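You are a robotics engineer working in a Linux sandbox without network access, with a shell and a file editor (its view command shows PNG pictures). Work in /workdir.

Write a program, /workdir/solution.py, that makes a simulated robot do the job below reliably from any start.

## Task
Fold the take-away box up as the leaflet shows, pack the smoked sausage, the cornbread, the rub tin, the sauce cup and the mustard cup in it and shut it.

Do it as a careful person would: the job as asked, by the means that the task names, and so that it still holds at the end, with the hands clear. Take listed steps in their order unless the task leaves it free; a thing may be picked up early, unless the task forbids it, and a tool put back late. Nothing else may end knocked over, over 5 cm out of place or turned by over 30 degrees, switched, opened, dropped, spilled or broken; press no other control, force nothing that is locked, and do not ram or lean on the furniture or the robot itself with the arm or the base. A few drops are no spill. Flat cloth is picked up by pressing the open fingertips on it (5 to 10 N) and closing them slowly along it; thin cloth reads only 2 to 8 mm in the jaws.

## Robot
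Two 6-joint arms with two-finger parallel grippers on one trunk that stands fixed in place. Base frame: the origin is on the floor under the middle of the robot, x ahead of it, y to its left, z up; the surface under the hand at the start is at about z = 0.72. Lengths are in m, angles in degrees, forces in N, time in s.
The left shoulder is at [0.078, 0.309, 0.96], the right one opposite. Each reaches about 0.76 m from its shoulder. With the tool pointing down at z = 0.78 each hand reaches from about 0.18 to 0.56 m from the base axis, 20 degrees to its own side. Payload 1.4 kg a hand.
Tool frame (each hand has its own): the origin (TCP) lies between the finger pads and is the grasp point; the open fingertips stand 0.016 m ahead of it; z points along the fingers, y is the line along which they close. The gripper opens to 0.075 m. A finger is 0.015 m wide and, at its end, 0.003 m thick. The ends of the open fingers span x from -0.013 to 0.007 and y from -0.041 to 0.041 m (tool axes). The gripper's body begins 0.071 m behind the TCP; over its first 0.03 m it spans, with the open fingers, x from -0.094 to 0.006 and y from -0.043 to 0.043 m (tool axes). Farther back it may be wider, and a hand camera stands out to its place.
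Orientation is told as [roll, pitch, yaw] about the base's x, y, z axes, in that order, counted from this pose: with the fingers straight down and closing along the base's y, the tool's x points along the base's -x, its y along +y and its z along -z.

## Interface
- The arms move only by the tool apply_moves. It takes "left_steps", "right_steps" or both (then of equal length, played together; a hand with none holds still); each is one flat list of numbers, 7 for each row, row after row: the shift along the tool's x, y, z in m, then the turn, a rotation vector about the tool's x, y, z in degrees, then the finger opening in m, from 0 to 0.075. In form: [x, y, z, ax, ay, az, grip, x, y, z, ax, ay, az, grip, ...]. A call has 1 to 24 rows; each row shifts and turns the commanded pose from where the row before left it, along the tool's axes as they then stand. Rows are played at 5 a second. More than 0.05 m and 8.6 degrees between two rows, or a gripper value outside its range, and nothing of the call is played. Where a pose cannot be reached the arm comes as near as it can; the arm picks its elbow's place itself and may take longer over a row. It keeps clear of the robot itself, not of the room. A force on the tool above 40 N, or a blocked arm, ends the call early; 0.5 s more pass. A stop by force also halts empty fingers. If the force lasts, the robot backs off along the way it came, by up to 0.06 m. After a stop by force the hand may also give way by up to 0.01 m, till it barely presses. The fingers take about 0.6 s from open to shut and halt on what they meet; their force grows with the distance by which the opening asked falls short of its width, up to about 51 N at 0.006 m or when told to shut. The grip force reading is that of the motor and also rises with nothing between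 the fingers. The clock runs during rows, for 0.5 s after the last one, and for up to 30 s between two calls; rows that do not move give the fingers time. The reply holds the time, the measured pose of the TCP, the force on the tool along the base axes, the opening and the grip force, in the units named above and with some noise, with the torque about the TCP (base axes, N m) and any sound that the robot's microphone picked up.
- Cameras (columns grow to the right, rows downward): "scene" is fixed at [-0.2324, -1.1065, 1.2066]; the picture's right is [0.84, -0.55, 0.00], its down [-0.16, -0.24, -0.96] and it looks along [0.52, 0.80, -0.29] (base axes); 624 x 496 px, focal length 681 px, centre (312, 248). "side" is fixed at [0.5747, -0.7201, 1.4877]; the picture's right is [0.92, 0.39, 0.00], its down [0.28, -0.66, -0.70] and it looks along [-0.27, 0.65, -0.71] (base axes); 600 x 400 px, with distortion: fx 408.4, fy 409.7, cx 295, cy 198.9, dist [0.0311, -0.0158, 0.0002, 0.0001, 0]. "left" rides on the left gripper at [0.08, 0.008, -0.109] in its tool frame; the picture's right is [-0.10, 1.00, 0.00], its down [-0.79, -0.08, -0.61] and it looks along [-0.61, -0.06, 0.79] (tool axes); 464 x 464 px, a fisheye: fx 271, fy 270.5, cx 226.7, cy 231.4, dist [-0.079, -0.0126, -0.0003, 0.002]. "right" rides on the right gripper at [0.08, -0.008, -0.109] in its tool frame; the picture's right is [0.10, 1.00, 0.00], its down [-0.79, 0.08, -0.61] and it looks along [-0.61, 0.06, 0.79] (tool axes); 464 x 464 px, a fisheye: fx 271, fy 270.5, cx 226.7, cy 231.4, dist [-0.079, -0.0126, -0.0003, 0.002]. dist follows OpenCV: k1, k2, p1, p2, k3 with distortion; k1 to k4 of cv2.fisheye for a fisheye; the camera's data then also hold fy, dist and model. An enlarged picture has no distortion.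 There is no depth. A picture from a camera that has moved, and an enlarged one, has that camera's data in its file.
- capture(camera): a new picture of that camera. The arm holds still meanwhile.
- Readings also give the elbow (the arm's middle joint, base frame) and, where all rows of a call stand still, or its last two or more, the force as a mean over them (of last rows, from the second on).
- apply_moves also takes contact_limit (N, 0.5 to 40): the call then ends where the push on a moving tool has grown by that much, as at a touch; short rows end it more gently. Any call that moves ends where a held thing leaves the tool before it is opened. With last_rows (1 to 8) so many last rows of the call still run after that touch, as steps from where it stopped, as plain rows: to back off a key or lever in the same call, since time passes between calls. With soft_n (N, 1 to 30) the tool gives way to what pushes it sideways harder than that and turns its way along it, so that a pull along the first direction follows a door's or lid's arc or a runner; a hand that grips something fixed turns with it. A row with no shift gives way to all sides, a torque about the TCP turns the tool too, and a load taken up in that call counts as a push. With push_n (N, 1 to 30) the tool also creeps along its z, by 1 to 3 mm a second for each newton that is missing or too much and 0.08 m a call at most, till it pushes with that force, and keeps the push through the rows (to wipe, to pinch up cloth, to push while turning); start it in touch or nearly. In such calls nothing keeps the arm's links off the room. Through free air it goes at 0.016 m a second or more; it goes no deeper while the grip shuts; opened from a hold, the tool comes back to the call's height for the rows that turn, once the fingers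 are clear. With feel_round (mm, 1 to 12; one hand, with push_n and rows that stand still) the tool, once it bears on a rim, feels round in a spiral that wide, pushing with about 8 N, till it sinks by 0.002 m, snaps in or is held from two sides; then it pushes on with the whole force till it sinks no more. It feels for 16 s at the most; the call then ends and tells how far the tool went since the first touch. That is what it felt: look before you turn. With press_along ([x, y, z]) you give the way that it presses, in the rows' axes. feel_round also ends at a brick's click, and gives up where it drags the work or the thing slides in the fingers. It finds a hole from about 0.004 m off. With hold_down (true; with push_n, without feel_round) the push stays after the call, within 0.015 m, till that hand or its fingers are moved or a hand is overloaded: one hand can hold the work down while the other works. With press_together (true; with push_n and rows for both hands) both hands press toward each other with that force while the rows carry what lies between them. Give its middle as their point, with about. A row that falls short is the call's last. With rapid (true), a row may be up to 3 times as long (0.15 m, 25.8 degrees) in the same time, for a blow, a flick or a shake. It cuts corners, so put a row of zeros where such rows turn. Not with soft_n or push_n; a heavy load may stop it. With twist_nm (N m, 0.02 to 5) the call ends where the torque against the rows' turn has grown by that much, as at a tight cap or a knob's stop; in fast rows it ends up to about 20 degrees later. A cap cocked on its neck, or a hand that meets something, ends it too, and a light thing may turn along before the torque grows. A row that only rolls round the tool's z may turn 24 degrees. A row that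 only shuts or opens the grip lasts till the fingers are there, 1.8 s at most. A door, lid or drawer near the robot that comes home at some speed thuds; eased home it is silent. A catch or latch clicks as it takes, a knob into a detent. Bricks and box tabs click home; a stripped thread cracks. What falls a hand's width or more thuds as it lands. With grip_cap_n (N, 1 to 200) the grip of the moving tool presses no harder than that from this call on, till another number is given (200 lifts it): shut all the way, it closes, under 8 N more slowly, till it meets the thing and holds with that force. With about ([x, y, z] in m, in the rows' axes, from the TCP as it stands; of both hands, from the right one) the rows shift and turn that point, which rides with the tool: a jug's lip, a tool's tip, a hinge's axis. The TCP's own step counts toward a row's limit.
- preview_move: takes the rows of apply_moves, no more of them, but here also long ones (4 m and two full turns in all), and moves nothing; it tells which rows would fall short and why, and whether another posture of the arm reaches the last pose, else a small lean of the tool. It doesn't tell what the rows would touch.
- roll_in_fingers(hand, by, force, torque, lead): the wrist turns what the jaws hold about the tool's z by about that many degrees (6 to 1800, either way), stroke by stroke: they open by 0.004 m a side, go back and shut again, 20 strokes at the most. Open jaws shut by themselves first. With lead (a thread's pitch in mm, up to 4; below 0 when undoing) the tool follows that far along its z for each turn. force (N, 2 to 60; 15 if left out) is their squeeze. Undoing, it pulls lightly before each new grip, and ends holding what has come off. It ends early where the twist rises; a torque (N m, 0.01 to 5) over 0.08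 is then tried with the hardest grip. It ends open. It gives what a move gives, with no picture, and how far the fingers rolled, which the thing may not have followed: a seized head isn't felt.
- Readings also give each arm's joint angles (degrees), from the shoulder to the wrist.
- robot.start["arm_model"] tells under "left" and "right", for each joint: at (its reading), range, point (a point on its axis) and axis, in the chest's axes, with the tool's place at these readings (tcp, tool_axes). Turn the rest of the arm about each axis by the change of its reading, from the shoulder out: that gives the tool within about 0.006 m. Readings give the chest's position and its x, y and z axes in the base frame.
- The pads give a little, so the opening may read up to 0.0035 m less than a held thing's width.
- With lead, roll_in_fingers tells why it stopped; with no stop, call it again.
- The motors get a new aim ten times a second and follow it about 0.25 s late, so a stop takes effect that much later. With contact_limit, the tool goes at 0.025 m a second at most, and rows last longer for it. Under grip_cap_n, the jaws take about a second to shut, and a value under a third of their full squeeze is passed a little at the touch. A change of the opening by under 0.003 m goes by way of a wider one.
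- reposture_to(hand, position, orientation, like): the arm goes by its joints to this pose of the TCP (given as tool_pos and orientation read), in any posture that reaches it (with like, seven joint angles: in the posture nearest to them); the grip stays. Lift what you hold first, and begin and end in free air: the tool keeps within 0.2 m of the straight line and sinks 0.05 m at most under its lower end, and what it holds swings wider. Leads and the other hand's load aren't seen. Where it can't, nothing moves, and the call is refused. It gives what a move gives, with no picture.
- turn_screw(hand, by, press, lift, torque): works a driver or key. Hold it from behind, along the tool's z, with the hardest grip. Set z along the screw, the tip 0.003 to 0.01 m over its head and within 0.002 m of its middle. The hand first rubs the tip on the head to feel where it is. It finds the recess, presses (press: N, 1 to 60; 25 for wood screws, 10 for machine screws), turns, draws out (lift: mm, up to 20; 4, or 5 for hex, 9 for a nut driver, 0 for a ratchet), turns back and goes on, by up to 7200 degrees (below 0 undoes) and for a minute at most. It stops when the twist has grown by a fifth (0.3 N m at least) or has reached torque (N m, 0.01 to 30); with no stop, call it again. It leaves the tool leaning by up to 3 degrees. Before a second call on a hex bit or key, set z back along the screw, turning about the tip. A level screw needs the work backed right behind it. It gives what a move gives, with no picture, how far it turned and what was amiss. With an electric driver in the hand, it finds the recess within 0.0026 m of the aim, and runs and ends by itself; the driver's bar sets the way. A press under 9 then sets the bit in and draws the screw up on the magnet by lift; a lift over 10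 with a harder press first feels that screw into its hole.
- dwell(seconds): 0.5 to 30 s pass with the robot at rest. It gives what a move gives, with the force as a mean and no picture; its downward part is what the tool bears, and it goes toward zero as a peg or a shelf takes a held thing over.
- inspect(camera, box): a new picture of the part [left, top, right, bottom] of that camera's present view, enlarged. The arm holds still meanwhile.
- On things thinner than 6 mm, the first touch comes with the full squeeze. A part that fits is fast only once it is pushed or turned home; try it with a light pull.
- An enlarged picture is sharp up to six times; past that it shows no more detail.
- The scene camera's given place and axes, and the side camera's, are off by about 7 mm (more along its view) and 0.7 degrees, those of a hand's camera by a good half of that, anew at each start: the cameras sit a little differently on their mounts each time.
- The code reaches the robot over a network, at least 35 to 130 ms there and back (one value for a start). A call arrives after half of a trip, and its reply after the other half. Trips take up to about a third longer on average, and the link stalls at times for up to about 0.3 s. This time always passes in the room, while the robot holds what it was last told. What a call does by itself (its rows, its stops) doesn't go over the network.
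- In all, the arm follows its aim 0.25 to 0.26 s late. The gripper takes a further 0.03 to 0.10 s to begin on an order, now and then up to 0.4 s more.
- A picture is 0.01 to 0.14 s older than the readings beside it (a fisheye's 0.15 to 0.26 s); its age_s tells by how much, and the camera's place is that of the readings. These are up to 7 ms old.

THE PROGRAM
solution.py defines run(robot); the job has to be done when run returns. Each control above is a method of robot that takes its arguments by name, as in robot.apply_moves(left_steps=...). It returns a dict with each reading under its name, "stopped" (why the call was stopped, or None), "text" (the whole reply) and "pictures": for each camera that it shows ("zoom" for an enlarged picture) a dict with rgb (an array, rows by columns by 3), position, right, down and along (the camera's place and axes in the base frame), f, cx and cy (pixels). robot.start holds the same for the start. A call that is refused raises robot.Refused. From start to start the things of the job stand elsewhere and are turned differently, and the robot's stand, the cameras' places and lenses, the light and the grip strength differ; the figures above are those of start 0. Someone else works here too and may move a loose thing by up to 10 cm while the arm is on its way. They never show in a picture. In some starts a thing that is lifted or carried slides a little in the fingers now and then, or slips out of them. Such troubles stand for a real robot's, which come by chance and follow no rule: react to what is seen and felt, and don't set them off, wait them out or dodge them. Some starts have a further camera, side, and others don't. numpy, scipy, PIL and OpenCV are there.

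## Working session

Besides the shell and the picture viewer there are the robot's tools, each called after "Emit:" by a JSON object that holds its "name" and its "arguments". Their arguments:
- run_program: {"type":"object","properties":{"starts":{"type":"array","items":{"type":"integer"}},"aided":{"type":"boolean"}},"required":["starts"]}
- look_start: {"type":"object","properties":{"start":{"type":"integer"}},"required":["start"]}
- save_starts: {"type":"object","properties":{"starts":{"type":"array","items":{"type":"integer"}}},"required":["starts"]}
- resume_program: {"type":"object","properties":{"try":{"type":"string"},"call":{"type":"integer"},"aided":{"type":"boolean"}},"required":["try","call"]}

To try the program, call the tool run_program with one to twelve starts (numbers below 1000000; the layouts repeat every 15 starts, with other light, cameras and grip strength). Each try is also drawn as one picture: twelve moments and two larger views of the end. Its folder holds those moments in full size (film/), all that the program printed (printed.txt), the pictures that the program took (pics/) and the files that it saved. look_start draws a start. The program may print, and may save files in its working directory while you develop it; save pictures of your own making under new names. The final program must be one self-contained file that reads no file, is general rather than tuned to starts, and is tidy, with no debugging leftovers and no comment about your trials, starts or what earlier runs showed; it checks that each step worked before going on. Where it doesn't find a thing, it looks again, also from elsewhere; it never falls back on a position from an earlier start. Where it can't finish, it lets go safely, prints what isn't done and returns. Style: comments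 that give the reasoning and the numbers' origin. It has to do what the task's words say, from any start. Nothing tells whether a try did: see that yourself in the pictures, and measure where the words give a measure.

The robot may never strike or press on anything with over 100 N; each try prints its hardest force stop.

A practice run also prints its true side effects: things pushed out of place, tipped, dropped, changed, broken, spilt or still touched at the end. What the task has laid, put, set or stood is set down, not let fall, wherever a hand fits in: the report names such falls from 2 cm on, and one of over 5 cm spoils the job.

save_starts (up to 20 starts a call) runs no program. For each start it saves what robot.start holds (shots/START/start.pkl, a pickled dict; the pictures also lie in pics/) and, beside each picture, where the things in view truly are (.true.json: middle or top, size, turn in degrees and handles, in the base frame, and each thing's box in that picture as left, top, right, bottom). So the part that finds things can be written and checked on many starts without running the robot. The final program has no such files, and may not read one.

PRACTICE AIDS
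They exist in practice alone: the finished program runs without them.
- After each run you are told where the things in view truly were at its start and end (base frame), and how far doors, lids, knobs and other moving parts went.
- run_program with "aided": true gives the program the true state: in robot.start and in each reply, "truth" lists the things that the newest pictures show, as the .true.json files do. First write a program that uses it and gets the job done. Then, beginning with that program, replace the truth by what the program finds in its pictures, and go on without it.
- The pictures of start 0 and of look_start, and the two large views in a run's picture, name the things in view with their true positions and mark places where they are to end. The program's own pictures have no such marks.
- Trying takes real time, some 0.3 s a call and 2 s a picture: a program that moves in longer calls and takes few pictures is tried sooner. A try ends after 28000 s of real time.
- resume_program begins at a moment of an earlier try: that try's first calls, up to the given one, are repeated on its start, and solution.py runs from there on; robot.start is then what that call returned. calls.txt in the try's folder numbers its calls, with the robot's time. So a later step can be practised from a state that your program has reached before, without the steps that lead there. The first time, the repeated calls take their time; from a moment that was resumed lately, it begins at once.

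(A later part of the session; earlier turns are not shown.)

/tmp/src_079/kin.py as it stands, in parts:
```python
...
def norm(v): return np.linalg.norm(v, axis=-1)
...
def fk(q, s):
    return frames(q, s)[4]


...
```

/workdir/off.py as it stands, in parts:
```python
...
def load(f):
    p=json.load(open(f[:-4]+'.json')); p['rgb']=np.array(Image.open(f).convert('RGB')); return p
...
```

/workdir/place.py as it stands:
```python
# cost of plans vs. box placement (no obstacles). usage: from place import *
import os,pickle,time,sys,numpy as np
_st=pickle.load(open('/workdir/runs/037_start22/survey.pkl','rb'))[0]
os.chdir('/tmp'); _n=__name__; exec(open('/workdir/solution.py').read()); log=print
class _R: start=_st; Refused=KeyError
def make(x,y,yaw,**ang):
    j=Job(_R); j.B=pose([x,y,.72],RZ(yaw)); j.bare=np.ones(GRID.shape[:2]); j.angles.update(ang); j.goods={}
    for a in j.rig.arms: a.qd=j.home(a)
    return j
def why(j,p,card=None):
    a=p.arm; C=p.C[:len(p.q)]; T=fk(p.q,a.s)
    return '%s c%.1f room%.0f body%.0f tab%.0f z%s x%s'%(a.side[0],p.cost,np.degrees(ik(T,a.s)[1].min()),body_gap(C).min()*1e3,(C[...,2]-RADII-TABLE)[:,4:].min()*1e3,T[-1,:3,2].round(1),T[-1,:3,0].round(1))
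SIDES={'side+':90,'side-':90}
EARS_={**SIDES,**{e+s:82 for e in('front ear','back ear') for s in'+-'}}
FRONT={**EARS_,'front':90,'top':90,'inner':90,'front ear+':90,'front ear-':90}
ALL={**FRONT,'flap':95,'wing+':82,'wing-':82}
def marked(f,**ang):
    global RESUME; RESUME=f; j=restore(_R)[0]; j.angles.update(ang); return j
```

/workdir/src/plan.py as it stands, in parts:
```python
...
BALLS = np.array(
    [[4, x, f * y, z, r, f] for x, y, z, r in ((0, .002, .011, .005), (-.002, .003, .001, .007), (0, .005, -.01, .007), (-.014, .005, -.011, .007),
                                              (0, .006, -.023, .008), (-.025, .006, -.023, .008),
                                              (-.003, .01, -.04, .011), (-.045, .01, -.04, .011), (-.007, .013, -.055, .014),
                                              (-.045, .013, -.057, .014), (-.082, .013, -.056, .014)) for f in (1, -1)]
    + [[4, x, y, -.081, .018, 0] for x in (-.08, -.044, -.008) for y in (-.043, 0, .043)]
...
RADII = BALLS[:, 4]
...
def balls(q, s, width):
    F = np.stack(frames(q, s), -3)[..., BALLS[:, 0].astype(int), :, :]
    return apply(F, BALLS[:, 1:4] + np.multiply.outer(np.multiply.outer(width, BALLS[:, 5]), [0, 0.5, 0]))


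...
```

```bash
cd /workdir; ls runs/083_start16; sed -n 368,374p runs/083_start16/calls.txt | cut -c1-250; grep -n 'SHORT\|PLAN\|PLACE' runs/083_start16/log.txt | cut -c1-150 | tail -32; sed -n 57,72p src/kin.py; grep -h -B2 'meet the other' runs/0[67]*/log.txt runs/08[012]*/log.txt | cut -c1-130 | tail -30
```

```text
calls.txt
film
film.png
log.txt
looks.pkl
mark_p2.pkl
pics
printed.txt
solution.py
368 707.5 s apply_moves
369 710.7 s apply_moves
370 714.6 s apply_moves
371 717.0 s apply_moves
372 718.7 s apply_moves
373 719.5 s reposture_to
374 720.3 s reposture_to
4:PLAN side+ 7.1 ['r']
5:PLACE 1.8 [0.384 0.015] -148.0
18:PLAN side+ 1.6 ['l']
23:PLAN side+ 1.7 ['r', 'l']
28:PLAN side+ 1.5 ['r', 'l']
39:PLAN side+ 1.8 ['r', 'l']
61:PLAN side- 8.1 ['l']
62:PLACE 1.4 [0.381 0.107] -149.0
65:PLAN side- 1.4 ['l']
74:PLAN side- 1.3 ['l']
79:PLAN side- 1.0 ['l', 'r']
91:PLAN side- 0.8 ['l', 'r']
104:PLAN front ear- 0.2 ['l', 'r']
108:PLAN front ear- 0.1 ['l', 'r']
111:PLAN back ear+ 0.9 ['r', 'l']
115:PLAN back ear+ 0.2 ['r', 'l']
118:PLAN back ear- 3.1 ['l', 'r']
119:PLACE 2.4 [0.425 0.016] -171.0
124:PLAN back ear+ 0.5 ['r', 'l']
125:SHORT out of reach, approached as far as the arm can: row 5 (row 5: the arm would meet the other arm; short by 0.004 m and 3.0 degrees)
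126:SHORT out of reach, approached as far as the arm can: row 1 (row 1: the arm would meet the other arm; short by 0.011 m and 7.0 degrees)
128:SHORT out of reach, approached as far as the arm can: row 6 (row 6: the arm would meet the other arm; short by 0.016 m and 0.0 degrees)
132:PLAN back ear- 2.1 ['l', 'r']
133:SHORT out of reach, approached as far as the arm can: row 6 (row 6: the arm would meet the other arm; short by 0.026 m and 6.0 degrees)
137:PLAN back ear- 2.1 ['l', 'r']
138:SHORT out of reach, approached as far as the arm can: row 13 (row 13: the arm would meet the other arm; short by 0.035 m and 4.0 degrees)
140:SHORT out of reach, approached as far as the arm can: row 5 (row 5: the arm would meet the other arm; short by 0.008 m and 0.0 degrees)
144:SHORT out of reach, approached as far as the arm can: row 4 (row 4: the arm would meet the other arm; short by 0.032 m and 7.0 degrees)
def frames(q, s):
    """Poses of upper arm, forearm, the two wrist links and the tool; s is 1 for the right arm, -1 for the left."""
    A = turn(2, s * q[..., 0])
    p = np.array([0.06, -0.3 * s, 0.96]) + 0.02 * A[..., 0]
    out = []
    for a, length in zip((q[..., 1], q[..., 1] + q[..., 2] - CRANK, q[..., 1:4].sum(-1)), LINKS):
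        R = A @ turn(1, a)
        out.append(pose(p, R))
        p = p + length * R[..., 2]
    R = R @ turn(0, s * (q[..., 4] - np.pi / 2))
    out.append(pose(p, R))
    R = R @ turn(2, s * q[..., 5])
    return out + [pose(p + R @ WRIST, R)]


def fk(q, s):
  File "solution.py", line 256, in run
    raise Trouble('a move fell short: %s' % (reply['stopped'] or [l for l in reply['text'].split('\n') if 'reach' in l][0]))
<run_path>.Trouble: a move fell short: right hand out of reach, approached as far as the arm can: row 21 (row 21: the arm would me
--
PLAN raise 1.0 ['r', 'l']
741 t1370 hold l -101,11,33 e 1,1,-1 F 0,-2,8 w2 g51 | side-=90 | dB -2,-1 0
SHORT out of reach, approached as far as the arm can: row 21 (row 21: the arm would meet the other arm; short by 0.005 m and 1.0 d
--
== folding the sides up 13:46:50 cpu 7
PLAN side+ 2.8 ['r']
SHORT out of reach, approached as far as the arm can: row 16 (row 16: the arm would meet the other arm; short by 0.013 m and 2.0 d
```

View /workdir/runs/083_start16/film.png

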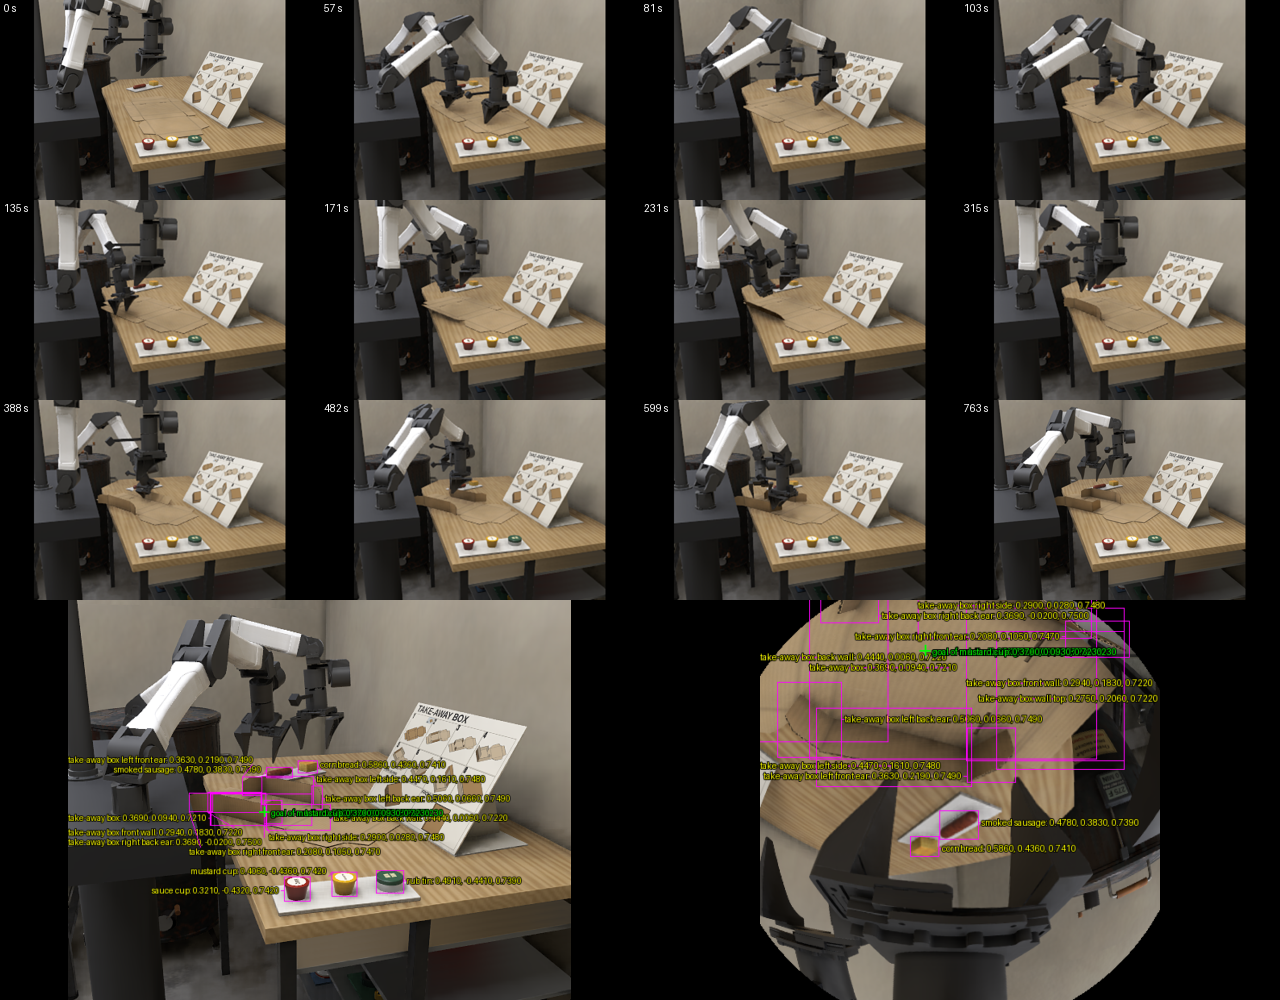

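```bash
cd /workdir; ls runs/083_start16/pics | tail -8; sed -n 118,131p runs/083_start16/log.txt | cut -c1-200; cat > tmp/p26.py <<'E'
import sys; sys.path.insert(0,'/workdir')
from place import *
import pickle
def looks(d):
    f=open('/workdir/runs/%s/looks.pkl'%d,'rb'); o=[]
    while True:
        try: o.append(pickle.load(f))
        except EOFError: return o
def near(ql,qr,w=.04):
    C,D=balls(ql,-1,w),balls(qr,1,w); g=norm(C[:,None]-D)-RADII[:,None]-RADII
    o=[]
    for k in np.argsort(g.ravel())[:3]:
        i,j=divmod(k,len(D)); o.append('%d-%d %.0f'%(i,j,g[i,j]*1e3))
    return o
print([(i,tuple(b[:5])) for i,b in enumerate(BALLS.tolist()) if i>21])
for d,lo in (('083_start16',335),('083_start10',268)):
    L=looks(d); last={}
    for l in L:
        last[l['side']]=l
        if lo<l['n']<lo+(70 if '16' in d else 40): print(d,l['n'],l['side'],np.degrees(l['qs']).round(),fk(l['qs'],1 if l['side']=='right' else -1)[:3,3].round(3),near(last['left']['qs'],last['right']['qs']))
E
python3 tmp/p26.py
```

```text
411_right.json
411_right.png
422_right.json
422_right.png
427_left.json
427_left.png
431_right.json
431_right.png
PLAN back ear- 3.1 ['l', 'r']
PLACE 2.4 [0.425 0.016] -171.0
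349 t671 ready l -108,126,37/-145,113,35 e -3,4,2 F 2,-3,0 w40 g0 r -26,-54,4/38,-89,4 e 5,-12,1 F 4,1,19 w73 g0 |  
350 t675 twisted l -68,93,37 e 0,-2,0 F 2,-5,0 w2 g55 | backE-=76 frontE-=63 side-=87 | dB -5,0 2
  look 355 l s40 n86 0.83 [ 8.  3. -1.] [-0.1  0.1 -1.9]
355 t684 measure back ear- 31 (1 views) !front ear- 92/63 | backE-=34 
PLAN back ear+ 0.5 ['r', 'l']
SHORT out of reach, approached as far as the arm can: row 5 (row 5: the arm would meet the other arm; short by 0.004 m and 3.0 degrees)
SHORT out of reach, approached as far as the arm can: row 1 (row 1: the arm would meet the other arm; short by 0.011 m and 7.0 degrees)
TROUBLE a move fell short (row 1: the arm would meet the other arm; short by 0.011 m and 7.0 degrees)
SHORT out of reach, approached as far as the arm can: row 6 (row 6: the arm would meet the other arm; short by 0.016 m and 0.0 degrees)
refused left [0.5102 0.0489 0.8551]
364 t700 measure side+ 86 (1 views) !front ear- 92/63 |  
367 t704 measure back ear+ 87 (1 views) !front ear- 92/63 |  
[(22, (4.0, -0.08, -0.043, -0.081, 0.018)), (23, (4.0, -0.08, 0.0, -0.081, 0.018)), (24, (4.0, -0.08, 0.043, -0.081, 0.018)), (25, (4.0, -0.044, -0.043, -0.081, 0.018)), (26, (4.0, -0.044, 0.0, -0.081, 0.018)), (27, (4.0, -0.044, 0.043, -0.081, 0.018)), (28, (4.0, -0.008, -0.043, -0.081, 0.018)), (29, (4.0, -0.008, 0.0, -0.081, 0.018)), (30, (4.0, -0.008, 0.043, -0.081, 0.018)), (31, (4.0, 0.088, 0.0, -0.115, 0.018)), (32, (4.0, 0.055, 0.0, -0.11, 0.009)), (33, (4.0, 0.025, 0.0, -0.11, 0.01)), (34, (3.0, 0.0, 0.0, 0.045, 0.032)), (35, (3.0, 0.0, 0.0, 0.0, 0.03)), (36, (2.0, -0.035, 0.0, 0.068, 0.03)), (37, (2.0, -0.068, 0.0, 0.068, 0.034)), (38, (2.0, 0.0, 0.0, 0.0, 0.046)), (39, (1.0, 0.0, 0.0, 0.19, 0.031)), (40, (1.0, 0.0, 0.0, 0.13, 0.034)), (41, (1.0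, -0.012, 0.0, 0.07, 0.042)), (42, (1.0, 0.0, 0.0, 0.0, 0.052))]
083_start16 337 left [ 29.  29.  93.  52.  55. -94.] [0.393 0.048 0.88 ] ['21-31 18', '24-37 24', '20-37 30']
083_start16 343 right [ 59.  58.  54.  55.  80. -38.] [0.321 0.144 0.824] ['39-38 -2', '38-38 6', '15-32 9']
083_start16 346 left [26. 48. 74. 33. 84. -8.] [0.526 0.064 0.827] ['40-38 -12', '41-38 -9', '31-28 22']
083_start16 355 left [ 26.  50.  68.  44.  69. -50.] [0.508 0.048 0.827] ['41-38 -15', '40-38 -10', '42-38 14']
083_start16 364 right [ 57.  39.  70.  70.  90. -16.] [0.286 0.032 0.901] ['40-37 -20', '41-37 -11', '40-36 12']
083_start16 367 right [ 39.  28.  86.  57.  81. -48.] [ 0.374 -0.05   0.902] ['38-37 33', '22-21 42', '22-15 42']
083_start16 378 right [50. 54. 50. 53. 94. 22.] [0.406 0.121 0.883] ['39-37 -44', '39-36 -43', '35-22 -13']
083_start16 382 left [ 39.  39.  71.  56.  97. -71.] [0.473 0.05  0.905] ['39-38 -47', '38-38 -35', '28-28 -19']
083_start16 386 right [ 25.  54.  51.  56.  58. -29.] [ 0.502 -0.013  0.878] ['20-30 -25', '27-27 -16', '18-27 -12']
083_start10 271 right [ 26.  61.  48.  57.  62. -65.] [ 0.53  -0.023  0.828] ['37-42 -11', '38-42 1', '37-41 1']
083_start10 274 left [  51.   28.  106.   47.   66. -109.] [ 0.267 -0.006  0.823] ['37-40 80', '31-24 82', '31-20 84']
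083_start10 287 left [ 48.  16. 105.  42.  90. -72.] [0.353 0.04  0.903] ['37-40 69', '37-41 73', '37-39 85']
083_start10 290 left [ 64.  21.  96.  58.  89. -71.] [ 0.255 -0.011  0.904] ['37-42 19', '37-41 43', '36-42 56']
083_start10 294 right [ 25.   0. 132.  27.  58. -27.] [ 0.291 -0.114  0.878] ['27-24 10', '30-20 14', '24-27 16']
083_start10 298 right [ 27.  57.  56.  70.  61. -99.] [ 0.475 -0.045  0.822] ['37-42 21', '37-41 38', '36-42 57']
083_start10 301 left [ 46.  24. 118.  27.  74.  89.] [ 0.251 -0.023  0.827] ['22-20 61', '37-24 62', '37-20 72']
```

```bash
cd /workdir; sed -n 18,50p runs/083_start16/log.txt | cut -c1-170; grep -B12 -A3 'does not follow' runs/083_start21/log.txt | cut -c1-170 | head -40; grep -B8 -A3 'does not follow' runs/083_start10/log.txt | cut -c1-170 | head -26
```

```text
PLAN side+ 1.6 ['l']
71 t129 closed l 160,-2,2/96,-1,4 e 4,-2,0 F 1,-0,9 w64 g2 |  | dB 3,-0 0
72 t135 shut P23-26 lean-12 l 162,-5,-1/103,-4,0 e 5,-3,-4 F -1,3,26 w59 g10 |  
73 t139 rolled l 152,-6,25/110,-5,1 e 7,-4,-6 F -0,0,27 w49 g10 | side+=33 
78 t147 measure side+ 12 (1 views) | side+=11 
PLAN side+ 1.7 ['r', 'l']
89 t165 ready r 170,34,4 e 2,-1,-2 F 1,-1,2 w0 g42 l -13,-19,0/-65,-72,0 e -3,-2,-3 F 1,1,18 w74 g0 |  
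90 t168 aim 82 felt 42 low 1 lift 0 extra 0.0 slid 0 r 145,35,29 e 31,-0,-9 F 13,3,5 w0 g42 | side+=36 
TROUBLE the side+ does not follow the finger
97 t179 measure side+ 17 (1 views) | side+=18 
PLAN side+ 1.5 ['r', 'l']
108 t198 ready r 167,35,5 e 3,0,-2 F 1,-1,1 w0 g42 l -13,-20,0/-66,-73,0 e -2,-2,-3 F -1,3,19 w74 g0 |  
109 t201 aim 82 felt 47 low -2 lift 0 extra 0.0 slid 0 r 141,35,31 e 28,-0,-7 F 13,2,6 w0 g42 | side+=42 
110 t202 aim 82 felt 61 low -5 lift 5 extra 0.0 slid 0 r 132,35,39 e 17,0,-3 F 5,2,-0 w0 g42 | side+=56 
111 t204 aim 82 felt 70 low -9 lift 10 extra 0.0 slid 0 r 124,36,46 e 8,1,-2 F 3,-1,-5 w0 g42 | side+=66 
112 t205 aim 96 felt 122 low -36 lift 3 extra 0.8 slid 0 r 63,34,70 e -41,-1,28 F 1,-0,0 w0 g42 | side+=51 
113 t207 aim 128 felt 138 low -13 lift -8 extra -3.0 slid 0 r 62,37,42 e -21,2,10 F 2,1,1 w0 g42 | side+=50 
114 t208 aim 128 felt 138 low -12 lift -8 extra -3.0 slid 0 r 63,38,41 e -21,3,9 F 3,-0,0 w0 g42 |  
115 t210 aim 164 felt 178 low 9 lift -8 extra -3.0 slid 0 r 67,39,7 e -1,4,-6 F 2,0,2 w0 g42 | side+=49 
TROUBLE the side+ does not follow the finger
122 t220 measure side+ 48 (1 views) |  
PLAN side+ 1.8 ['r', 'l']
132 t239 ready r 152,36,21 e 3,1,-2 F -1,-1,0 w0 g42 l -14,-21,1/-66,-74,1 e -3,-2,-2 F -1,2,17 w74 g0 |  
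133 t241 aim 82 felt 89 low -2 lift 0 extra 0.0 slid 0 r 108,36,40 e -5,1,3 F 5,-0,-1 w0 g43 | side+=86 
134 t243 aim 115 felt 110 low 4 lift -1 extra -3.0 slid 0 r 94,36,36 e 5,1,-2 F 7,-0,1 w0 g43 | side+=108 
135 t244 aim 128 felt 123 low 6 lift 1 extra -3.0 slid 0 r 85,36,34 e 7,1,-5 F 6,-0,2 w0 g42 | side+=122 
136 t246 aim 128 felt 123 low 6 lift 6 extra -3.0 slid 0 r 85,36,35 e 10,1,-8 F 4,-2,-1 w0 g42 |  
137 t247 aim 128 felt 122 low 4 lift 10 extra -3.0 slid 0 r 84,36,36 e 12,1,-9 F 5,-0,-1 w0 g42 |  
138 t248 aim 148 felt 140 low 3 lift 12 extra -3.0 slid 0 r 74,37,30 e 16,2,-6 F 10,1,6 w0 g42 | side+=139 backE+=-8 frontE+=-8 
139 t250 aim 166 felt 150 low 4 lift 14 extra -3.0 slid 0 r 70,37,24 e 22,2,3 F 12,5,20 w0 g42 | side+=149 backE+=-32 frontE+=-32 
140 t251 aim 166 felt 153 low 5 lift 14 extra -1.4 slid 0 r 69,37,21 e 22,2,3 F 11,5,24 w0 g42 | side+=152 backE+=-42 frontE+=-48 
141 t252 aim 166 felt 154 low 5 lift 14 extra -0.4 slid 0 r 69,37,21 e 22,2,3 F 13,5,26 w0 g42 | frontE+=-49 
142 t254 aim 166 felt 154 low 6 lift 14 extra 0.4 slid 0 r 69,37,21 e 22,2,3 F 13,4,25 w0 g42 |  
== folding the sides up 15:05:45 cpu 7
PLAN side+ 2.6 ['l']
16 t28 closed l 158,-1,5/94,-0,7 e 2,-0,2 F -1,-1,14 w64 g1 |  | dB 3,0 1
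17 t34 shut P19-26 lean-24 l 160,-7,3/103,-7,4 e 6,-6,-3 F -2,1,21 w57 g8 |  
18 t37 rolled l 149,-5,31/102,-5,4 e 4,-5,-5 F -1,-1,29 w54 g6 | side+=35 
23 t45 measure side+ 13 (1 views) | side+=12 
PLAN side+ 2.8 ['r', 'l']
34 t65 ready r 173,37,6 e 3,2,-1 F 2,5,15 w0 g42 l -30,-11,3/-50,-83,3 e -1,-4,-0 F -2,2,21 w75 g0 |  
35 t68 aim 82 felt 119 low -27 lift 0 extra 0.0 slid 0 r 73,22,64 e -41,-13,26 F 2,0,1 w0 g42 | side+=13 
36 t70 aim 128 felt 146 low -10 lift -8 extra -3.0 slid 0 r 61,38,36 e -24,3,3 F 2,-0,1 w0 g42 |  
37 t72 aim 128 felt 146 low -10 lift -8 extra -3.0 slid 0 r 61,38,36 e -24,3,3 F 2,0,0 w0 g42 |  
38 t74 aim 166 felt 177 low 7 lift -8 extra -3.0 slid 0 r 65,48,9 e -3,13,-6 F 5,4,8 w0 g42 |  
TROUBLE the side+ does not follow the finger
45 t82 measure side+ 16 (1 views) |  
PLAN side+ 2.8 ['r', 'l']
55 t99 ready r 168,36,8 e -1,1,0 F 0,-0,1 w0 g43 l -22,-2,2/-43,-73,2 e 5,6,-1 F 1,2,19 w75 g0 |  
56 t102 aim 82 felt 118 low -27 lift 0 extra 0.0 slid 0 r 74,22,65 e -40,-13,26 F 3,0,0 w0 g42 |  
57 t104 aim 128 felt 146 low -11 lift -8 extra -3.0 slid 0 r 60,38,37 e -25,3,4 F 3,1,0 w0 g42 |  
58 t105 aim 128 felt 146 low -10 lift -8 extra -3.0 slid 0 r 61,38,36 e -24,3,4 F 2,0,0 w0 g42 |  
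59 t107 aim 166 felt 177 low 7 lift -8 extra -3.0 slid 0 r 66,46,9 e -3,11,-6 F 4,3,6 w0 g43 |  
TROUBLE the side+ does not follow the finger
66 t116 measure side+ 17 (1 views) |  
PLAN side+ 3.0 ['r', 'l']
PLACE 1.5 [0.444 0.075] 177.0
76 t161 ready r 170,39,7 e 2,4,-1 F -1,-0,1 w0 g42 l -2,-62,6/-67,-25,5 e 5,2,3 F 0,0,18 w75 g0 |  
77 t164 aim 82 felt 117 low -23 lift 0 extra 0.0 slid 0 r 77,19,60 e -37,-16,22 F 3,2,1 w0 g42 | side+=15 
78 t166 aim 128 felt 146 low -12 lift -8 extra -3.0 slid 0 r 59,33,37 e -26,-2,4 F 2,1,-0 w0 g42 |  
79 t167 aim 128 felt 146 low -12 lift -8 extra -3.0 slid 0 r 58,33,37 e -26,-2,4 F 3,1,1 w0 g42 |  
80 t169 aim 166 felt 177 low 2 lift -8 extra -3.0 slid 0 r 61,42,8 e -7,7,-6 F 5,3,6 w0 g42 |  
TROUBLE the side+ does not follow the finger
87 t180 measure side+ 18 (1 views) |  
PLAN side+ 3.6 ['r', 'l']
PLACE 1.5 [0.444 0.075] 177.0
--
  look 226 l s33 n65 0.97 [-45.  25.   0.] [  0.1   0.2 -10.5]
226 t461 measure side- 65 (1 views) | side-=67 | dB 39,2 10
PLAN side- 0.8 ['l', 'r']
237 t478 ready l -139,-37,33 e 1,-2,0 F -1,1,1 w0 g42 r 68,69,3/15,17,3 e 2,-3,-0 F -1,1,18 w75 g0 | side-=65 
238 t480 aim 91 felt 94 low 1 lift 0 extra 0.0 slid 0 l -106,-35,38 e 3,-0,-1 F -4,-0,-0 w0 g42 | side-=96 
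239 t482 aim 120 felt 114 low -0 lift 1 extra -2.2 slid 0 l -92,-34,42 e -5,1,-0 F -6,1,1 w0 g42 | side-=113 
20 t42 rolled r 100,35,2/148,34,30 e 1,4,-5 F -0,-0,28 w56 g8 | side+=36 
25 t50 measure side+ 14 (1 views) | side+=12 
PLAN side+ 1.6 ['l', 'r']
36 t71 ready l 174,1,5 e 6,1,-1 F 3,-2,7 w0 g44 r -41,82,2/-44,8,2 e -4,-0,-1 F -1,-1,17 w74 g0 |  
37 t74 aim 82 felt 118 low -31 lift 0 extra 0.0 slid 1 l 70,-4,68 e -43,-4,29 F 1,1,1 w0 g44 | side+=16 
38 t76 aim 128 felt 138 low -13 lift -8 extra -3.0 slid 1 l 61,-6,41 e -22,-6,9 F 2,1,1 w0 g44 |  
39 t77 aim 128 felt 138 low -12 lift -8 extra -3.0 slid 0 l 62,-6,40 e -21,-6,9 F 2,1,2 w0 g44 |  
40 t79 aim 164 felt 175 low 9 lift -8 extra -3.0 slid 1 l 67,-7,8 e -1,-7,-4 F 4,-1,5 w0 g44 |  
TROUBLE the side+ does not follow the finger
47 t90 measure side+ 20 (1 views) |  
PLAN side+ 1.3 ['l', 'r']
58 t108 ready l 168,2,5 e 3,2,-1 F 0,-1,2 w0 g43 r -45,83,1/-46,8,2 e -8,1,-1 F -2,-1,18 w74 g0 |  
59 t112 aim 82 felt 42 low -2 lift 0 extra 0.0 slid 0 l 144,-0,27 e 31,-0,-11 F 12,-2,4 w0 g44 | side+=35 
TROUBLE the side+ does not follow the finger
66 t122 measure side+ 21 (1 views) | side+=16 
PLAN side+ 1.5 ['l', 'r']
77 t141 ready l 167,0,6 e 1,0,-1 F 2,-0,2 w0 g43 r -25,79,2/-64,15,2 e -6,3,-1 F -2,-1,16 w74 g0 |  
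```

```bash
cd /workdir; grep -A32 '== creasing the flap' runs/083_start10/log.txt | grep 'measure\|rolled\|closed to' | cut -c1-130; cat src/late.py
```

```text
420 t827 rolled r -30,345,25/-30,303,-0 e 1,1,-5 F -2,-2,25 w49 g6 | flap=41 
425 t835 measure flap 19 (1 views) | flap=18 | dB 1,-3 0
430 t844 rolled to 68 w54 r -30,328,31/-30,287,0 e 0,-5,-5 F 1,0,22 w51 g2 | flap=76 
433 t848 measure flap 35 (1 views) | flap=36 
435 t855 rolled to 95 w44 r -29,309,23/-29,279,1 e 1,-9,-6 F 1,-1,23 w37 g0 | flap=108 | dB 0,2 0
436 t856 closed to 128 w19 r -29,296,14/-29,281,2 e 1,-4,-2 F 1,-1,18 w19 g1 | flap=133 
440 t866 measure flap 80 (1 views) | flap=77 
454 t904 measure floor 0 (1 views) |  
464 t927 rolled r 81,215,2/123,215,24 e -7,3,-7 F -3,0,27 w47 g0 | wing+=8 
472 t939 measure wing+ 8 (2 views) |  
482 t962 rolled r 88,215,3/134,215,29 e 2,4,-5 F -2,-2,27 w53 g7 | wing+=50 
491 t978 measure wing+ 23 (2 views) | wing+=22 
499 t994 rolled to 75 w51 r 81,215,6/115,215,32 e 2,3,-1 F 2,0,21 w43 g5 | wing+=78 
502 t998 measure wing+ 37 (1 views) | wing+=39 


# ---------------------------------------------------------------- the lid

LID = 0.168
MEET = 148
HORN, GAPE = (38, 14), 0.009


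class Closer(Folder):
    def with_grip(self, plans, card):
        """The best of these plans together with a way for the other hand to hold the box by a side wall."""
        if not plans:
            return NOTHING
        other, grips = self.rig.other(plans[0].arm), []
        for name in ('side+', 'side-'):
            for y in (0.01, -0.02, -0.045, -0.06):
                T = self.wall_grips(name, y)
                T = np.stack([T @ pose([0, 0, -0.06]), T], 1)
                grips += options(other, T, 0.03, 0.5 * (1 - T[:, 0, 2, 2] ** 2) + 5 * (0.01 - y), [card(name)] * 2, self.fixed, 14, self.B)
        return pair(plans, grips)

    def take_hold(self, hold):
        self.look(hold.arm)
        hold.arm.line(self.B @ hold.T[1], v=0.1)
        self.rig.settle(hold.arm)
        self.rig.clamp(hold.arm)
        hold.arm.stay(2, push=-7 * UP, at=TIP)
        self.rig.run()
        self.note('hold', hold.arm)
        if not 0.001 < hold.arm.width < 0.006:
            raise Trouble('the %s hand has missed the side wall' % hold.arm.side)

    def let_go(self, hold):
        hold.arm.stay(2, push=0 * UP).stay(1, grip=0.02).line(self.B @ hold.T[0])
        self.rig.run()

    def flap_poses(self, R, backs):
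        """Tool poses that hold the flap while back wall and lid turn up together by these angles."""
        flap = np.array([self.B @ unfold({**self.angles, 'back': back})['flap'] for back in backs])
        return flap @ tip_at(np.array([0, 0.33, CARD / 2]), R)[..., None, :, :]

    def plan_raise(self):
        R = (RZ([0, 15, -15, 30, -30, 45, -45])[:, None] @ RX(90) @ RZ([0, 180])).reshape(-1, 3, 3)
        best = NOTHING
        for end, toll in ((88, 0), (76, 1.2)):
            backs = np.linspace(self.angles['back'], end, 5)
            T = self.flap_poses(R, backs)
            T = np.concatenate([T[:, :1] @ pose([0, 0, -0.06]), T], 1)
            card = [self.card(['flap'], back=a) for a in backs[[0, *range(5)]]]
            for arm in self.rig.arms:
                lifts = options(arm, T, np.r_[0.04, 0.04, [0.003] * 4], toll + 1 - R[:, 1, 2] ** 2, card, self.fixed, frame=self.B)
                for lift in lifts:
                    lift.choice = R[lift.index], end
                best = min(best, self.with_grip(lifts, lambda name: self.card([name], back=end)), key=lambda b: b[0])
        return best

    def raise_lid(self, lift, hold):
        """Lifts the lid by its flap till the back wall stands, and holds it there while the crease sets."""
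        arm, (R, end) = lift.arm, lift.choice
        self.bring(hold, lift)
        self.take_hold(hold)
        self.look(arm)
        backs = np.linspace(self.angles['back'], end, 22)
        T = self.flap_poses(R, backs)
        arm.line(T[0], v=0.1)
        self.rig.settle(arm)
        self.rig.clamp(arm)
        if not 0.001 < arm.width < 0.007:
            raise Trouble('the %s hand has missed the flap' % arm.side)
        for U in T[1:]:
            arm.line(U, n=1)
        self.rig.run()
        snap(self, (0, .1, .1), .2); self.note('raised', arm, hold.arm)
        self.rig.call('dwell', seconds=6)
        kept = 0.55 * (end - 8)
        for U in T[backs > kept][-2::-1]:
            arm.line(U, n=1)
        arm.stay(1, grip=0.04).shift(-0.05 * arm.aim[:3, 2])
        self.rig.run()
        self.let_go(hold)
        self.angles.update(back=kept)
        snap(self, (0, .1, .1), .2)
        self.measure(arm, 'back')

    def lid_states(self, totals):
        """The two creases on their way to making these angles together: the back wall goes first, till it meets the sides."""
        back, lid = self.angles['back'], self.angles['lid']
        backs = np.minimum(back + 0.9 * (totals - back - lid), 90)
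        return [dict(back=back, lid=total - back) for total, back in zip(totals, backs)]

    def lid_stroke(self, R, totals):
        """The shut fingers push back wall and lid up and over, leaning back from the other hand toward the end. For the
        angles that the two creases make together: the tool's poses for each orientation R (box frame)."""
        T = []
        for total, state in zip(totals, self.lid_states(totals)):
            tilted = self.B[:3, :3] @ RX(-np.interp(total, [115, 150], [18, 28]))
            overlap = np.interp(total, [45, 90, 150], [0.04, 0.034, 0.05])
            T.append(self.sweep(self.hinge('lid', **state), tilted @ R, LID, [state['lid']], overlap=overlap, thick=0.003)[:, 0])
        return np.stack(T, 1)

    def horn_pose(self, R, lean, y=-0.084):
        """The tool's pose, and the point of it, where the outer fingertip stands on the front wall's top, the hand leaning away."""
        at = TIP - np.multiply.outer(np.sign(R[..., 1, 1]) * (GAPE / 2 + 0.002), [0, 1, 0])
        return self.B @ tip_at(np.array([0, y, 0.0565]), RX(lean) @ R, at), at

    def feel_wall(self, arm, R):
        """Where the front wall's middle is for this hand, found by shutting the jaws lightly on its top."""
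        T = self.B @ tip_at(np.array([0, -0.084, 0.045]), RX(HORN[1]) @ R)
        arm.line(T @ pose([0, 0, -0.035]), grip=0.03)
        self.rig.settle(arm)
        arm.line(T, v=0.06)
        self.rig.clamp(arm, 12)
        self.note('felt', arm)
        y, width = apply(inv(self.B) @ arm.T, TIP - 0.0055 * UP)[1], arm.width
        arm.stay(1, grip=0.024).line(T @ pose([0, 0, -0.03]), v=0.08)
        self.rig.run(grip_cap_n=200)
        if not 0.007 < width < 0.017:
            raise Trouble('the %s hand has missed the front wall' % arm.side)
        return y

    def plan_shut(self):
        leans, spins = np.array([(lean, spin) for lean in (0, 12, -12, 24, -24, 36, -36) for spin in (0, 180, 12, 192, -12, 168)]).T
        R, first = RY(leans) @ RZ(spins) @ DOWN, self.angles['back'] + self.angles['lid']
        totals = np.r_[first, 80, 115, MEET, 168, 180]
        T = self.lid_stroke(R, totals)
        ready = pose(0.02 * self.B[:3, 1]) @ T[:, :1]
        T = np.concatenate([ready @ pose([0, 0, -0.1]), ready, T], 1)
        card = [self.card(['lid', 'flap', 'back'], **state) for state in self.lid_states(totals[[0, 0, *range(6)]])]
        low, high = (self.horn_pose(R, lean)[0] for lean in HORN)
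        horns, cost, best = np.stack([pose(0.06 * UP) @ low, low, high], 1), (leans / 40) ** 2 + 0.7 * (spins % 180 > 0), NOTHING
        shutting = [self.card(['top', 'front', 'inner'])] * 3
        for arm in self.rig.arms:
            strokes = options(arm, T, 0.0, cost, card, self.fixed, 12, self.B)
            guides = options(self.rig.other(arm), horns, GAPE, cost + (leans / 30) ** 2, shutting, self.fixed, 20, self.B, [0 * UP, -PIN * UP, -PIN * UP])
            for plan in strokes + guides:
                plan.choice = R[plan.index]
            best = min(best, pair(strokes, guides), key=lambda b: b[0])
        return best

    def shut_lid(self, stroke, guide):
        """One hand takes the lid over. The other pins the box by the front wall's top, and its inner finger pushes the flap
        back and guides it in like a shoehorn. The flap then springs against the wall, and that keeps the lid shut."""
        arm, horn, first = stroke.arm, guide.arm, self.angles['back'] + self.angles['lid'] - 2
        self.bring(guide, stroke)
        self.look(horn)
        y = self.feel_wall(horn, guide.choice) + 0.0005
        T, at = self.horn_pose(guide.choice, HORN[0], y)
        horn.line(pose(0.015 * UP) @ T, grip=GAPE)
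        self.approach(horn, T)
        horn.stay(2, push=-3 * UP, at=at).stay(3, push=-PIN * UP)
        self.rig.run(); self.note('pinned', horn)
        if abs(apply(horn.T, at)[2] - T[2, 3] - (T[:3, :3] @ at)[2] + 0.003) > 0.008:
            raise Trouble('the %s hand has missed the front wall' % horn.side)
        self.look(arm)

        def play(totals, pushes, leans=(), inward=0):
            for U, total, push in zip(self.lid_stroke(stroke.choice[None], totals)[0], totals, np.broadcast_to(pushes, len(totals))):
                arm.line(U, n=1, push=push * self.B[:3, :3] @ RX(total) @ UP, at=TIP)
            for lean, push in zip(leans, np.broadcast_to(inward, len(leans))):
                horn.line(self.horn_pose(guide.choice, lean, y)[0], n=1, push=push * self.B[:3, 1] - PIN * UP)
            self.rig.run()
            tip = apply(inv(self.B) @ arm.T, TIP)
            reached = 180 - np.degrees(np.arctan2(tip[2] - 0.057, 0.089 - tip[1]))
            snap(self, (0, -.04, .08), .1); self.note('%.0f>%.0f' % (totals[-1], reached), arm, horn)
            return reached

        T, behind = self.lid_stroke(stroke.choice[None], np.array([first]))[0, 0], pose(0.02 * self.B[:3, 1])
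        arm.line(behind @ T @ pose([0, 0, -0.1])).stay(2).line(behind @ T, v=0.1).line(T, v=0.05)
        play(np.linspace(first, 115, 20)[1:], 1)
        play(np.linspace(115, MEET, 16)[1:], 1.5)
        play(np.full(14, MEET), 1.5, np.linspace(*HORN, 14), np.linspace(0, 1.5, 14))
        reached, push = play(np.linspace(MEET, 165, 16), np.linspace(1.5, 3, 16)), 3
        while reached < 168 and push < (12 if reached > 159 else 7):
            push += 1.5
            reached = play(np.full(4, 168), push)
        horn.stay(3, push=0 * UP).shift(0.012 * UP - 0.01 * self.B[:3, 1], v=0.03).shift(0.02 * UP - 0.04 * self.B[:3, 1]).shift(0.06 * UP)
        if reached < 166.5:
            arm.stay(3, push=0 * UP)
            self.rig.run()
            raise Trouble('the flap has not gone in')
        self.rig.run()
        push = min(push, 3)
        reached = play(np.linspace(min(reached, 180), 180, 8), push)
        while reached < 179 and push < 14:
            push += 1.5
            reached = play(np.full(4, 180), push)
        self.rig.call('dwell', seconds=8)
        arm.stay(3, push=0 * UP).shift(0.1 * UP, v=0.05)
        snap(self, (0, 0, .05), .13); self.note('eased', arm)
        self.angles.update(back=90, lid=90, flap=90)
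        self.rig.call('dwell', seconds=3)
        self.review_lid()

    def review_lid(self):
        """A lid that hasn't caught springs open by 30 degrees or more, and then the goods show from the front."""
        eyes = []
        for _ in range(3):
            shot = self.shot(self.watch(apply(self.B, [0, -0.03, 0.05]), 0.2, eyes, -self.B[:3, 1] + UP))
            eyes.append(self.sight.camera(*shot[:2])[:3, 3])
            self.sight.loosen(0.005, 1.5)
            self.angles.update(back=89, lid=91, flap=88)
            match = self.locate(shot, reaches=(0.02,))
            inside = [name for name in GOODS for agree, T in sightings(self.posed(shot), name) if agree > 0.4 and norm(T[:2, 3] - self.B[:2, 3]) < 0.13]
            self.note('lid look %.0f %.2f %s' % (match.score, match.share, inside))
            if inside:
                break
            if match.score > SURE and match.angles['back'] + match.angles['lid'] > 170:
                return self.adopt(match)
        self.angles.update(back=60, lid=50, flap=70)
        for i, name in enumerate(('back', 'lid', 'flap')):
            self.measure(None, name, ['lid', 'flap', 'wing+', 'wing-'][i:])
```

```bash
cd /workdir; cat src/pack.py; sed -n 1,33p src/goods.py
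```

```text
# ---------------------------------------------------------------- packing

GRASP, CLEAR = np.array([0, 0, 0.005]), 0.0055
LEANS = np.array([0, 12, -12, 24, -24, 36, -36, -46, -50, -53, -56])


class Packer(Closer):
    def see(self, view, name, least=0.55):
        """Notes where a good stands if the view shows it on the table, with outlines that agree that well."""
        found = [(agree, T) for agree, T in sightings(view, name) if agree > least and norm(T[:2, 3] - view.T[:2, 3]) < 0.5]
        if found:
            self.goods[name] = max(found, key=lambda f: f[0])[1]
        return bool(found)

    def seek(self, name):
        """Looks for a good where it was, then in the box, on the boards and all over the table."""
        spots = [T[:3, 3] for T in (self.goods.get(name), self.B, *[board for board, half in self.fixed if half[2] < 0.02]) if T is not None]
        spots += [p for p in GRID[50:150:25, 15::35].reshape(-1, 3) if self.inland(p) > 0]
        self.goods.pop(name, None)
        for least in (0.55, 0.35):
            eyes = []
            for spot in spots[:1] + spots:
                try:
                    view = self.posed(self.shot(self.watch(np.r_[spot[:2], BOARD], 0.2, eyes[-1:])))
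                except Trouble:
                    continue
                eyes.append(view.T[:3, 3])
                if self.see(view, name, least):
                    return
        raise Trouble('the %s is not to be seen' % name)

    def packed(self, name):
        """Whether it stands in the box, clear of where wings and flap come down and of the slots still empty."""
        if name not in self.goods:
            return False
        good, T = GOODS[name], inv(self.B) @ self.goods[name]
        rim = apply(T, np.c_[good.outline, np.zeros(len(good.outline))])
        others = [GOODS[n].cuboid(pose([*GOODS[n].slot, 0])) for n in GOODS if n != name and n not in self.stowed]
        return (np.abs(rim[:, :2] - [0, 0.008]) < [0.085, 0.081]).all() and clearance(rim + 0.01 * UP, others).min() > -0.003

    def grasps(self, arm, name, T, opening, frame=np.eye(4)):
        """Ways for the hand to come down on a good of that pose, or with it; plan.choice is its lean about the jaws' axis."""
        good = GOODS[name]
        leans, spins = (a.ravel() for a in np.meshgrid(LEANS, np.arange(0, 360, good.turn or 10)))
        # The fingertips' lowest corner stays over the 2 mm rails between which the sausage lies. A hand that reaches far
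        # leans far, its camera underneath; it grips higher up to keep that off the table.
        heights = np.maximum(CLEAR + 0.0065 * np.abs(np.sin(rad(leans))) + 0.011 * np.cos(rad(leans)), good.size[2] - 0.009)
        heights += np.interp(leans, [-55, -46], [0.004, 0])
        low = T @ tip_at(np.outer(heights, UP), RZ(spins) @ RY(leans) @ DOWN, GRASP)
        others = [GOODS[n].cuboid(U) for n, U in self.goods.items() if n != name]
        boards = [(pose(-0.018 * UP) @ U, half * [1, 1, 0]) for U, half in self.fixed if half[2] < 0.02]
        plans = options(arm, np.stack([pose(0.095 * UP) @ low, low], 1), opening, (leans / 35) ** 2, [self.card(['floor']) + others + boards] * 2,
                        [thing for thing in self.fixed if thing[1][2] > 0.02], 150, frame)
        for plan in plans:
            plan.choice = leans[plan.index]
            plan.cost += short(gaps(plan.C[1], others)[:FINGERTIPS].min(), -0.002, 0.006)
        return plans

    def plan_carry(self, name, start, goal, arms=None):
        """The cost of the best way to take a good from one pose to another, and how to pick it up for that. It keeps its lean."""
        width, best = GOODS[name].size[1], NOTHING
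        in_box = np.abs(apply(inv(self.B), start[:3, 3])[:2]).max() < 0.1
        for arm in arms or self.rig.arms:
            picks = self.grasps(arm, name, start, min(width + (0.016 if in_box else 0.03), OPEN))
            for put in self.grasps(arm, name, goal, width + 0.012) if picks else ():
                for pick in picks:
                    if pick.choice == put.choice:
                        cost = pick.cost + put.cost + 0.15 * np.abs(pick.q[0] - put.q[0]).max()
                        best = min(best, (cost, pick), key=lambda b: b[0])
        return best

    def slot(self, name):
        return self.B @ pose([*GOODS[name].slot, CARD])

    def stopover(self, name):
        """A free spot of the table on which to change the grip, and the cost of going by way of it."""
        spots, others = GRID[44:130:7, ::7].reshape(-1, 3), [GOODS[n].cuboid(T) for n, T in self.goods.items() if n != name]
        spots = spots[(self.inland(spots) > 0.045) & (clearance(spots, self.card() + self.fixed + others) > GOODS[name].size[0] / 2 + 0.025)]
        way = norm(spots - self.goods[name][:3, 3]) + norm(spots - self.B[:3, 3])
        best = NOTHING
        for spot in spots[np.argsort(way)[:40]]:
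            onward = self.plan_carry(name, pose([*spot[:2], TABLE], self.B[:3, :3]), self.slot(name))[0]
            # With the camera in the way it is let go a board's thickness over the table.
            for height, toll in ((TABLE, 0), (BOARD + 0.001, 1)) if onward < best[0] else ():
                T = pose([*spot[:2], height], self.B[:3, :3])
                best = min(best, (onward + toll + self.plan_carry(name, self.goods[name], T)[0], T), key=lambda b: b[0])
        return best

    def pick_up(self, name, goal):
        """Looks from right above a good till it is where the plan has it, and takes it. Returns the plan."""
        for _ in range(4):
            cost, *pick = self.plan_carry(name, self.goods[name], goal)
            if cost > 40:
                raise Trouble('no way is found to carry the ' + name)
            pick, before = pick[0], self.goods[name]
            arm = pick.arm
            self.bring(pick)
            if not self.see(self.posed(self.shot(arm)), name, 0.45):
                self.seek(name)
                continue
            period, error = GOODS[name].turn or 1e-3, offset(before, self.goods[name])
            error[5] = rad((np.degrees(error[5]) + period / 2) % period - period / 2)
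            T = moved(pick.T[1], error)
            if norm(error[:2]) < 0.025 and abs(error[5]) < rad(20) and ik(pose(np.outer([0, 0.085], UP)) @ T, arm.s)[1].min() > -0.02:
                break
        else:
            raise Trouble('the %s does not stay in view' % name)
        arm.line(pose(0.035 * UP) @ T)
        self.rig.settle(arm)
        arm.line(T, v=0.06)
        if name == 'smoked sausage':
            # Its grip has only 4 mm to spare either way, so the fingertips feel for the board first.
            arm.shift(-CLEAR * UP, v=0.03).stay(3, push=-4 * UP, at=TIP).stay(1)
            self.rig.run()
            self.note('touch', arm)
            T = pose(np.clip(apply(arm.T, TIP)[2] - apply(T, TIP)[2] + CLEAR, -0.004, 0.006) * UP) @ T
            arm.stay(2, push=0 * UP).line(T)
            self.rig.settle(arm)
        for _ in range(3):
            self.rig.clamp(arm, 15)
            self.note('gripped ' + name, arm)
            # The rails are 0.024 m across, and would bring the whole board along.
            if name != 'smoked sausage' or not 0.0231 < arm.width < 0.027:
                break
            T = pose(0.002 * UP) @ T
            arm.stay(2, grip=pick.grip).line(T)
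            self.rig.settle(arm)
        if not self.holding(arm, name) or arm.squeeze < 3:
            raise Trouble('the hand has missed the ' + name)
        arm.load = True
        arm.line(pose(0.085 * UP) @ T, v=0.1)
        return pick

    def holding(self, arm, name):
        return 0.6 * GOODS[name].size[1] < arm.width < GOODS[name].size[1] + 0.012

    def set_down(self, name, pick, goal):
        """Puts what the hand holds at that pose or, with none, in its slot."""
        arm, width = pick.arm, GOODS[name].size[1]
        frame = self.B if goal is None else np.eye(4)
        puts = [put for put in self.grasps(arm, name, self.slot(name) if goal is None else goal, width + 0.012, frame) if put.choice == pick.choice]
        if not puts:
            raise Trouble('the hand does not get to the place for the ' + name)
        put = alone(puts)[1]
        self.bring(put)
        if goal is None:
            self.look(arm)
            frame = self.B
        if not self.holding(arm, name):
            raise Trouble('the %s has slipped' % name)
        T = frame @ put.T[1]
        arm.line(pose(0.035 * UP) @ T, v=0.12)
        self.rig.settle(arm)
        arm.line(pose(-0.001 * UP) @ T, v=0.06).stay(1)
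        self.rig.run()
        self.note('down', arm)
        arm.load = False
        arm.stay(1, grip=min(arm.width + 0.012, OPEN)).line(pose(0.04 * UP) @ T, v=0.08).line(frame @ put.T[0])
        self.rig.run(grip_cap_n=200)
        self.goods[name] = self.slot(name) if goal is None else goal
        return arm

    def carry(self, name, goal=None):
        """Takes a good to that pose or to its slot. After a mishap a hand that still holds it tries again, and in the end puts it back."""
        start, pick = self.goods[name], self.pick_up(name, self.slot(name) if goal is None else goal)
        for target in (goal, goal, goal, start):
            try:
                return self.set_down(name, pick, target)
            except Trouble as trouble:
                log('TROUBLE', trouble)
                pick.arm.load = pick.arm.load and self.holding(pick.arm, name)
                if not pick.arm.load:
                    raise
                self.recover()
                self.measure(None, 'floor')
        raise Trouble('the %s cannot be set down' % name)

    def pack(self, name):
        if name not in self.goods:
            self.seek(name)
        direct = self.plan_carry(name, self.goods[name], self.slot(name))[0]
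        cost, *stop = self.stopover(name) if direct > 2 * GOOD else NOTHING
        log('PACK', name, '%.1f %.1f' % (direct, cost))
        shot = self.shot(self.carry(name, *stop[:int(cost + 2 < direct)]))
        match = self.locate(shot, reaches=())
        if match.score > SURE:
            self.adopt(match)
        if not self.see(self.posed(shot), name, 0.45):
            self.seek(name)
        if self.packed(name):
            self.stowed.add(name)
        self.note('packed %s %s %s' % (name, name in self.stowed, (apply(inv(self.B), self.goods[name][:3, 3]) * 1e3).round()))

    def count_goods(self):
        """Looks into the box till all that was stowed has been seen there again; what hasn't is no longer counted as stowed."""
        unseen, eyes = set(self.stowed), []
        while unseen and len(eyes) < 3:
            shot = self.shot(self.watch(self.B[:3, 3], 0.16, eyes))
            eyes.append(self.sight.camera(*shot[:2])[:3, 3])
            self.sight.loosen(0.002, 0.6)
            match = self.locate(shot)
            if match.score > SURE:
                self.adopt(match)
                unseen -= {name for name in unseen if self.see(self.posed(shot), name, 0.45) and self.packed(name)}
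        self.stowed -= unseen

    def pack_all(self):
        for _ in range(3 * len(GOODS)):
            if len(self.stowed) == len(GOODS):
                self.count_goods()
            left = [name for name in GOODS if name not in self.stowed]
            if not left:
                return
            # What lies askew in the box is in the way of the rest, and near things are in the way of those far off.
            where = {name: self.goods.get(name, pose([1, 0, 0]))[:2, 3] for name in left}
            name = min(left, key=lambda n: (norm(where[n] - self.B[:2, 3]) > 0.12, max(where[n][0], 0.62)))
            try:
                self.pack(name)
            except Trouble as trouble:
                log('TROUBLE', trouble)
                self.recover()
                self.seek(name)
        raise Trouble('not packed: ' + ', '.join(name for name in GOODS if name not in self.stowed))


# ---------------------------------------------------------------- the goods

def oval(length, width, radius):
    """A rectangle's outline with rounded corners."""
    a = rad(np.arange(7.5, 360, 15))
    way = np.c_[np.cos(a), np.sin(a)]
    return np.sign(way) * (np.array([length, width]) / 2 - radius) + radius * way


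class Good:
    """What one of the goods looks like (an outline at the height `crown`, tapering to the foot), and its place in the box."""

    def __init__(self, colour, size, radius, slot, turn=0, crown=1.0, taper=1.0, label=False):
        self.colour, self.size, self.slot, self.turn, self.label = colour, np.array(size), np.array(slot), turn, label
        self.outline, self.crown, self.taper = oval(*size[:2], radius), crown * size[2], taper

    def cuboid(self, T):
        return T @ pose([0, 0, self.size[2] / 2]), self.size / 2


# Sizes in m. turn: the angle after which it looks the same again, 0 if round. The slots keep 0.02 m from where wings and
# flap come down, leave room for the fingers, and put no two things of one colour side by side.
GOODS = {'smoked sausage': Good('red', (0.1, 0.022, 0.022), 0.011, (0, 0.061), turn=180, crown=0.5),
         'rub tin': Good('green', (0.049, 0.049, 0.022), 0.0245, (0.038, 0.017), taper=0),
         'mustard cup': Good('yellow', (0.044, 0.044, 0.028), 0.022, (-0.038, 0.017), taper=0.75, label=True),
         'cornbread': Good('yellow', (0.046, 0.046, 0.027), 0.004, (0.038, -0.038), turn=90),
         'sauce cup': Good('red', (0.044, 0.044, 0.028), 0.022, (-0.038, -0.036), taper=0.75, label=True)}
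BOARD = 0.728


def colours(view):
```

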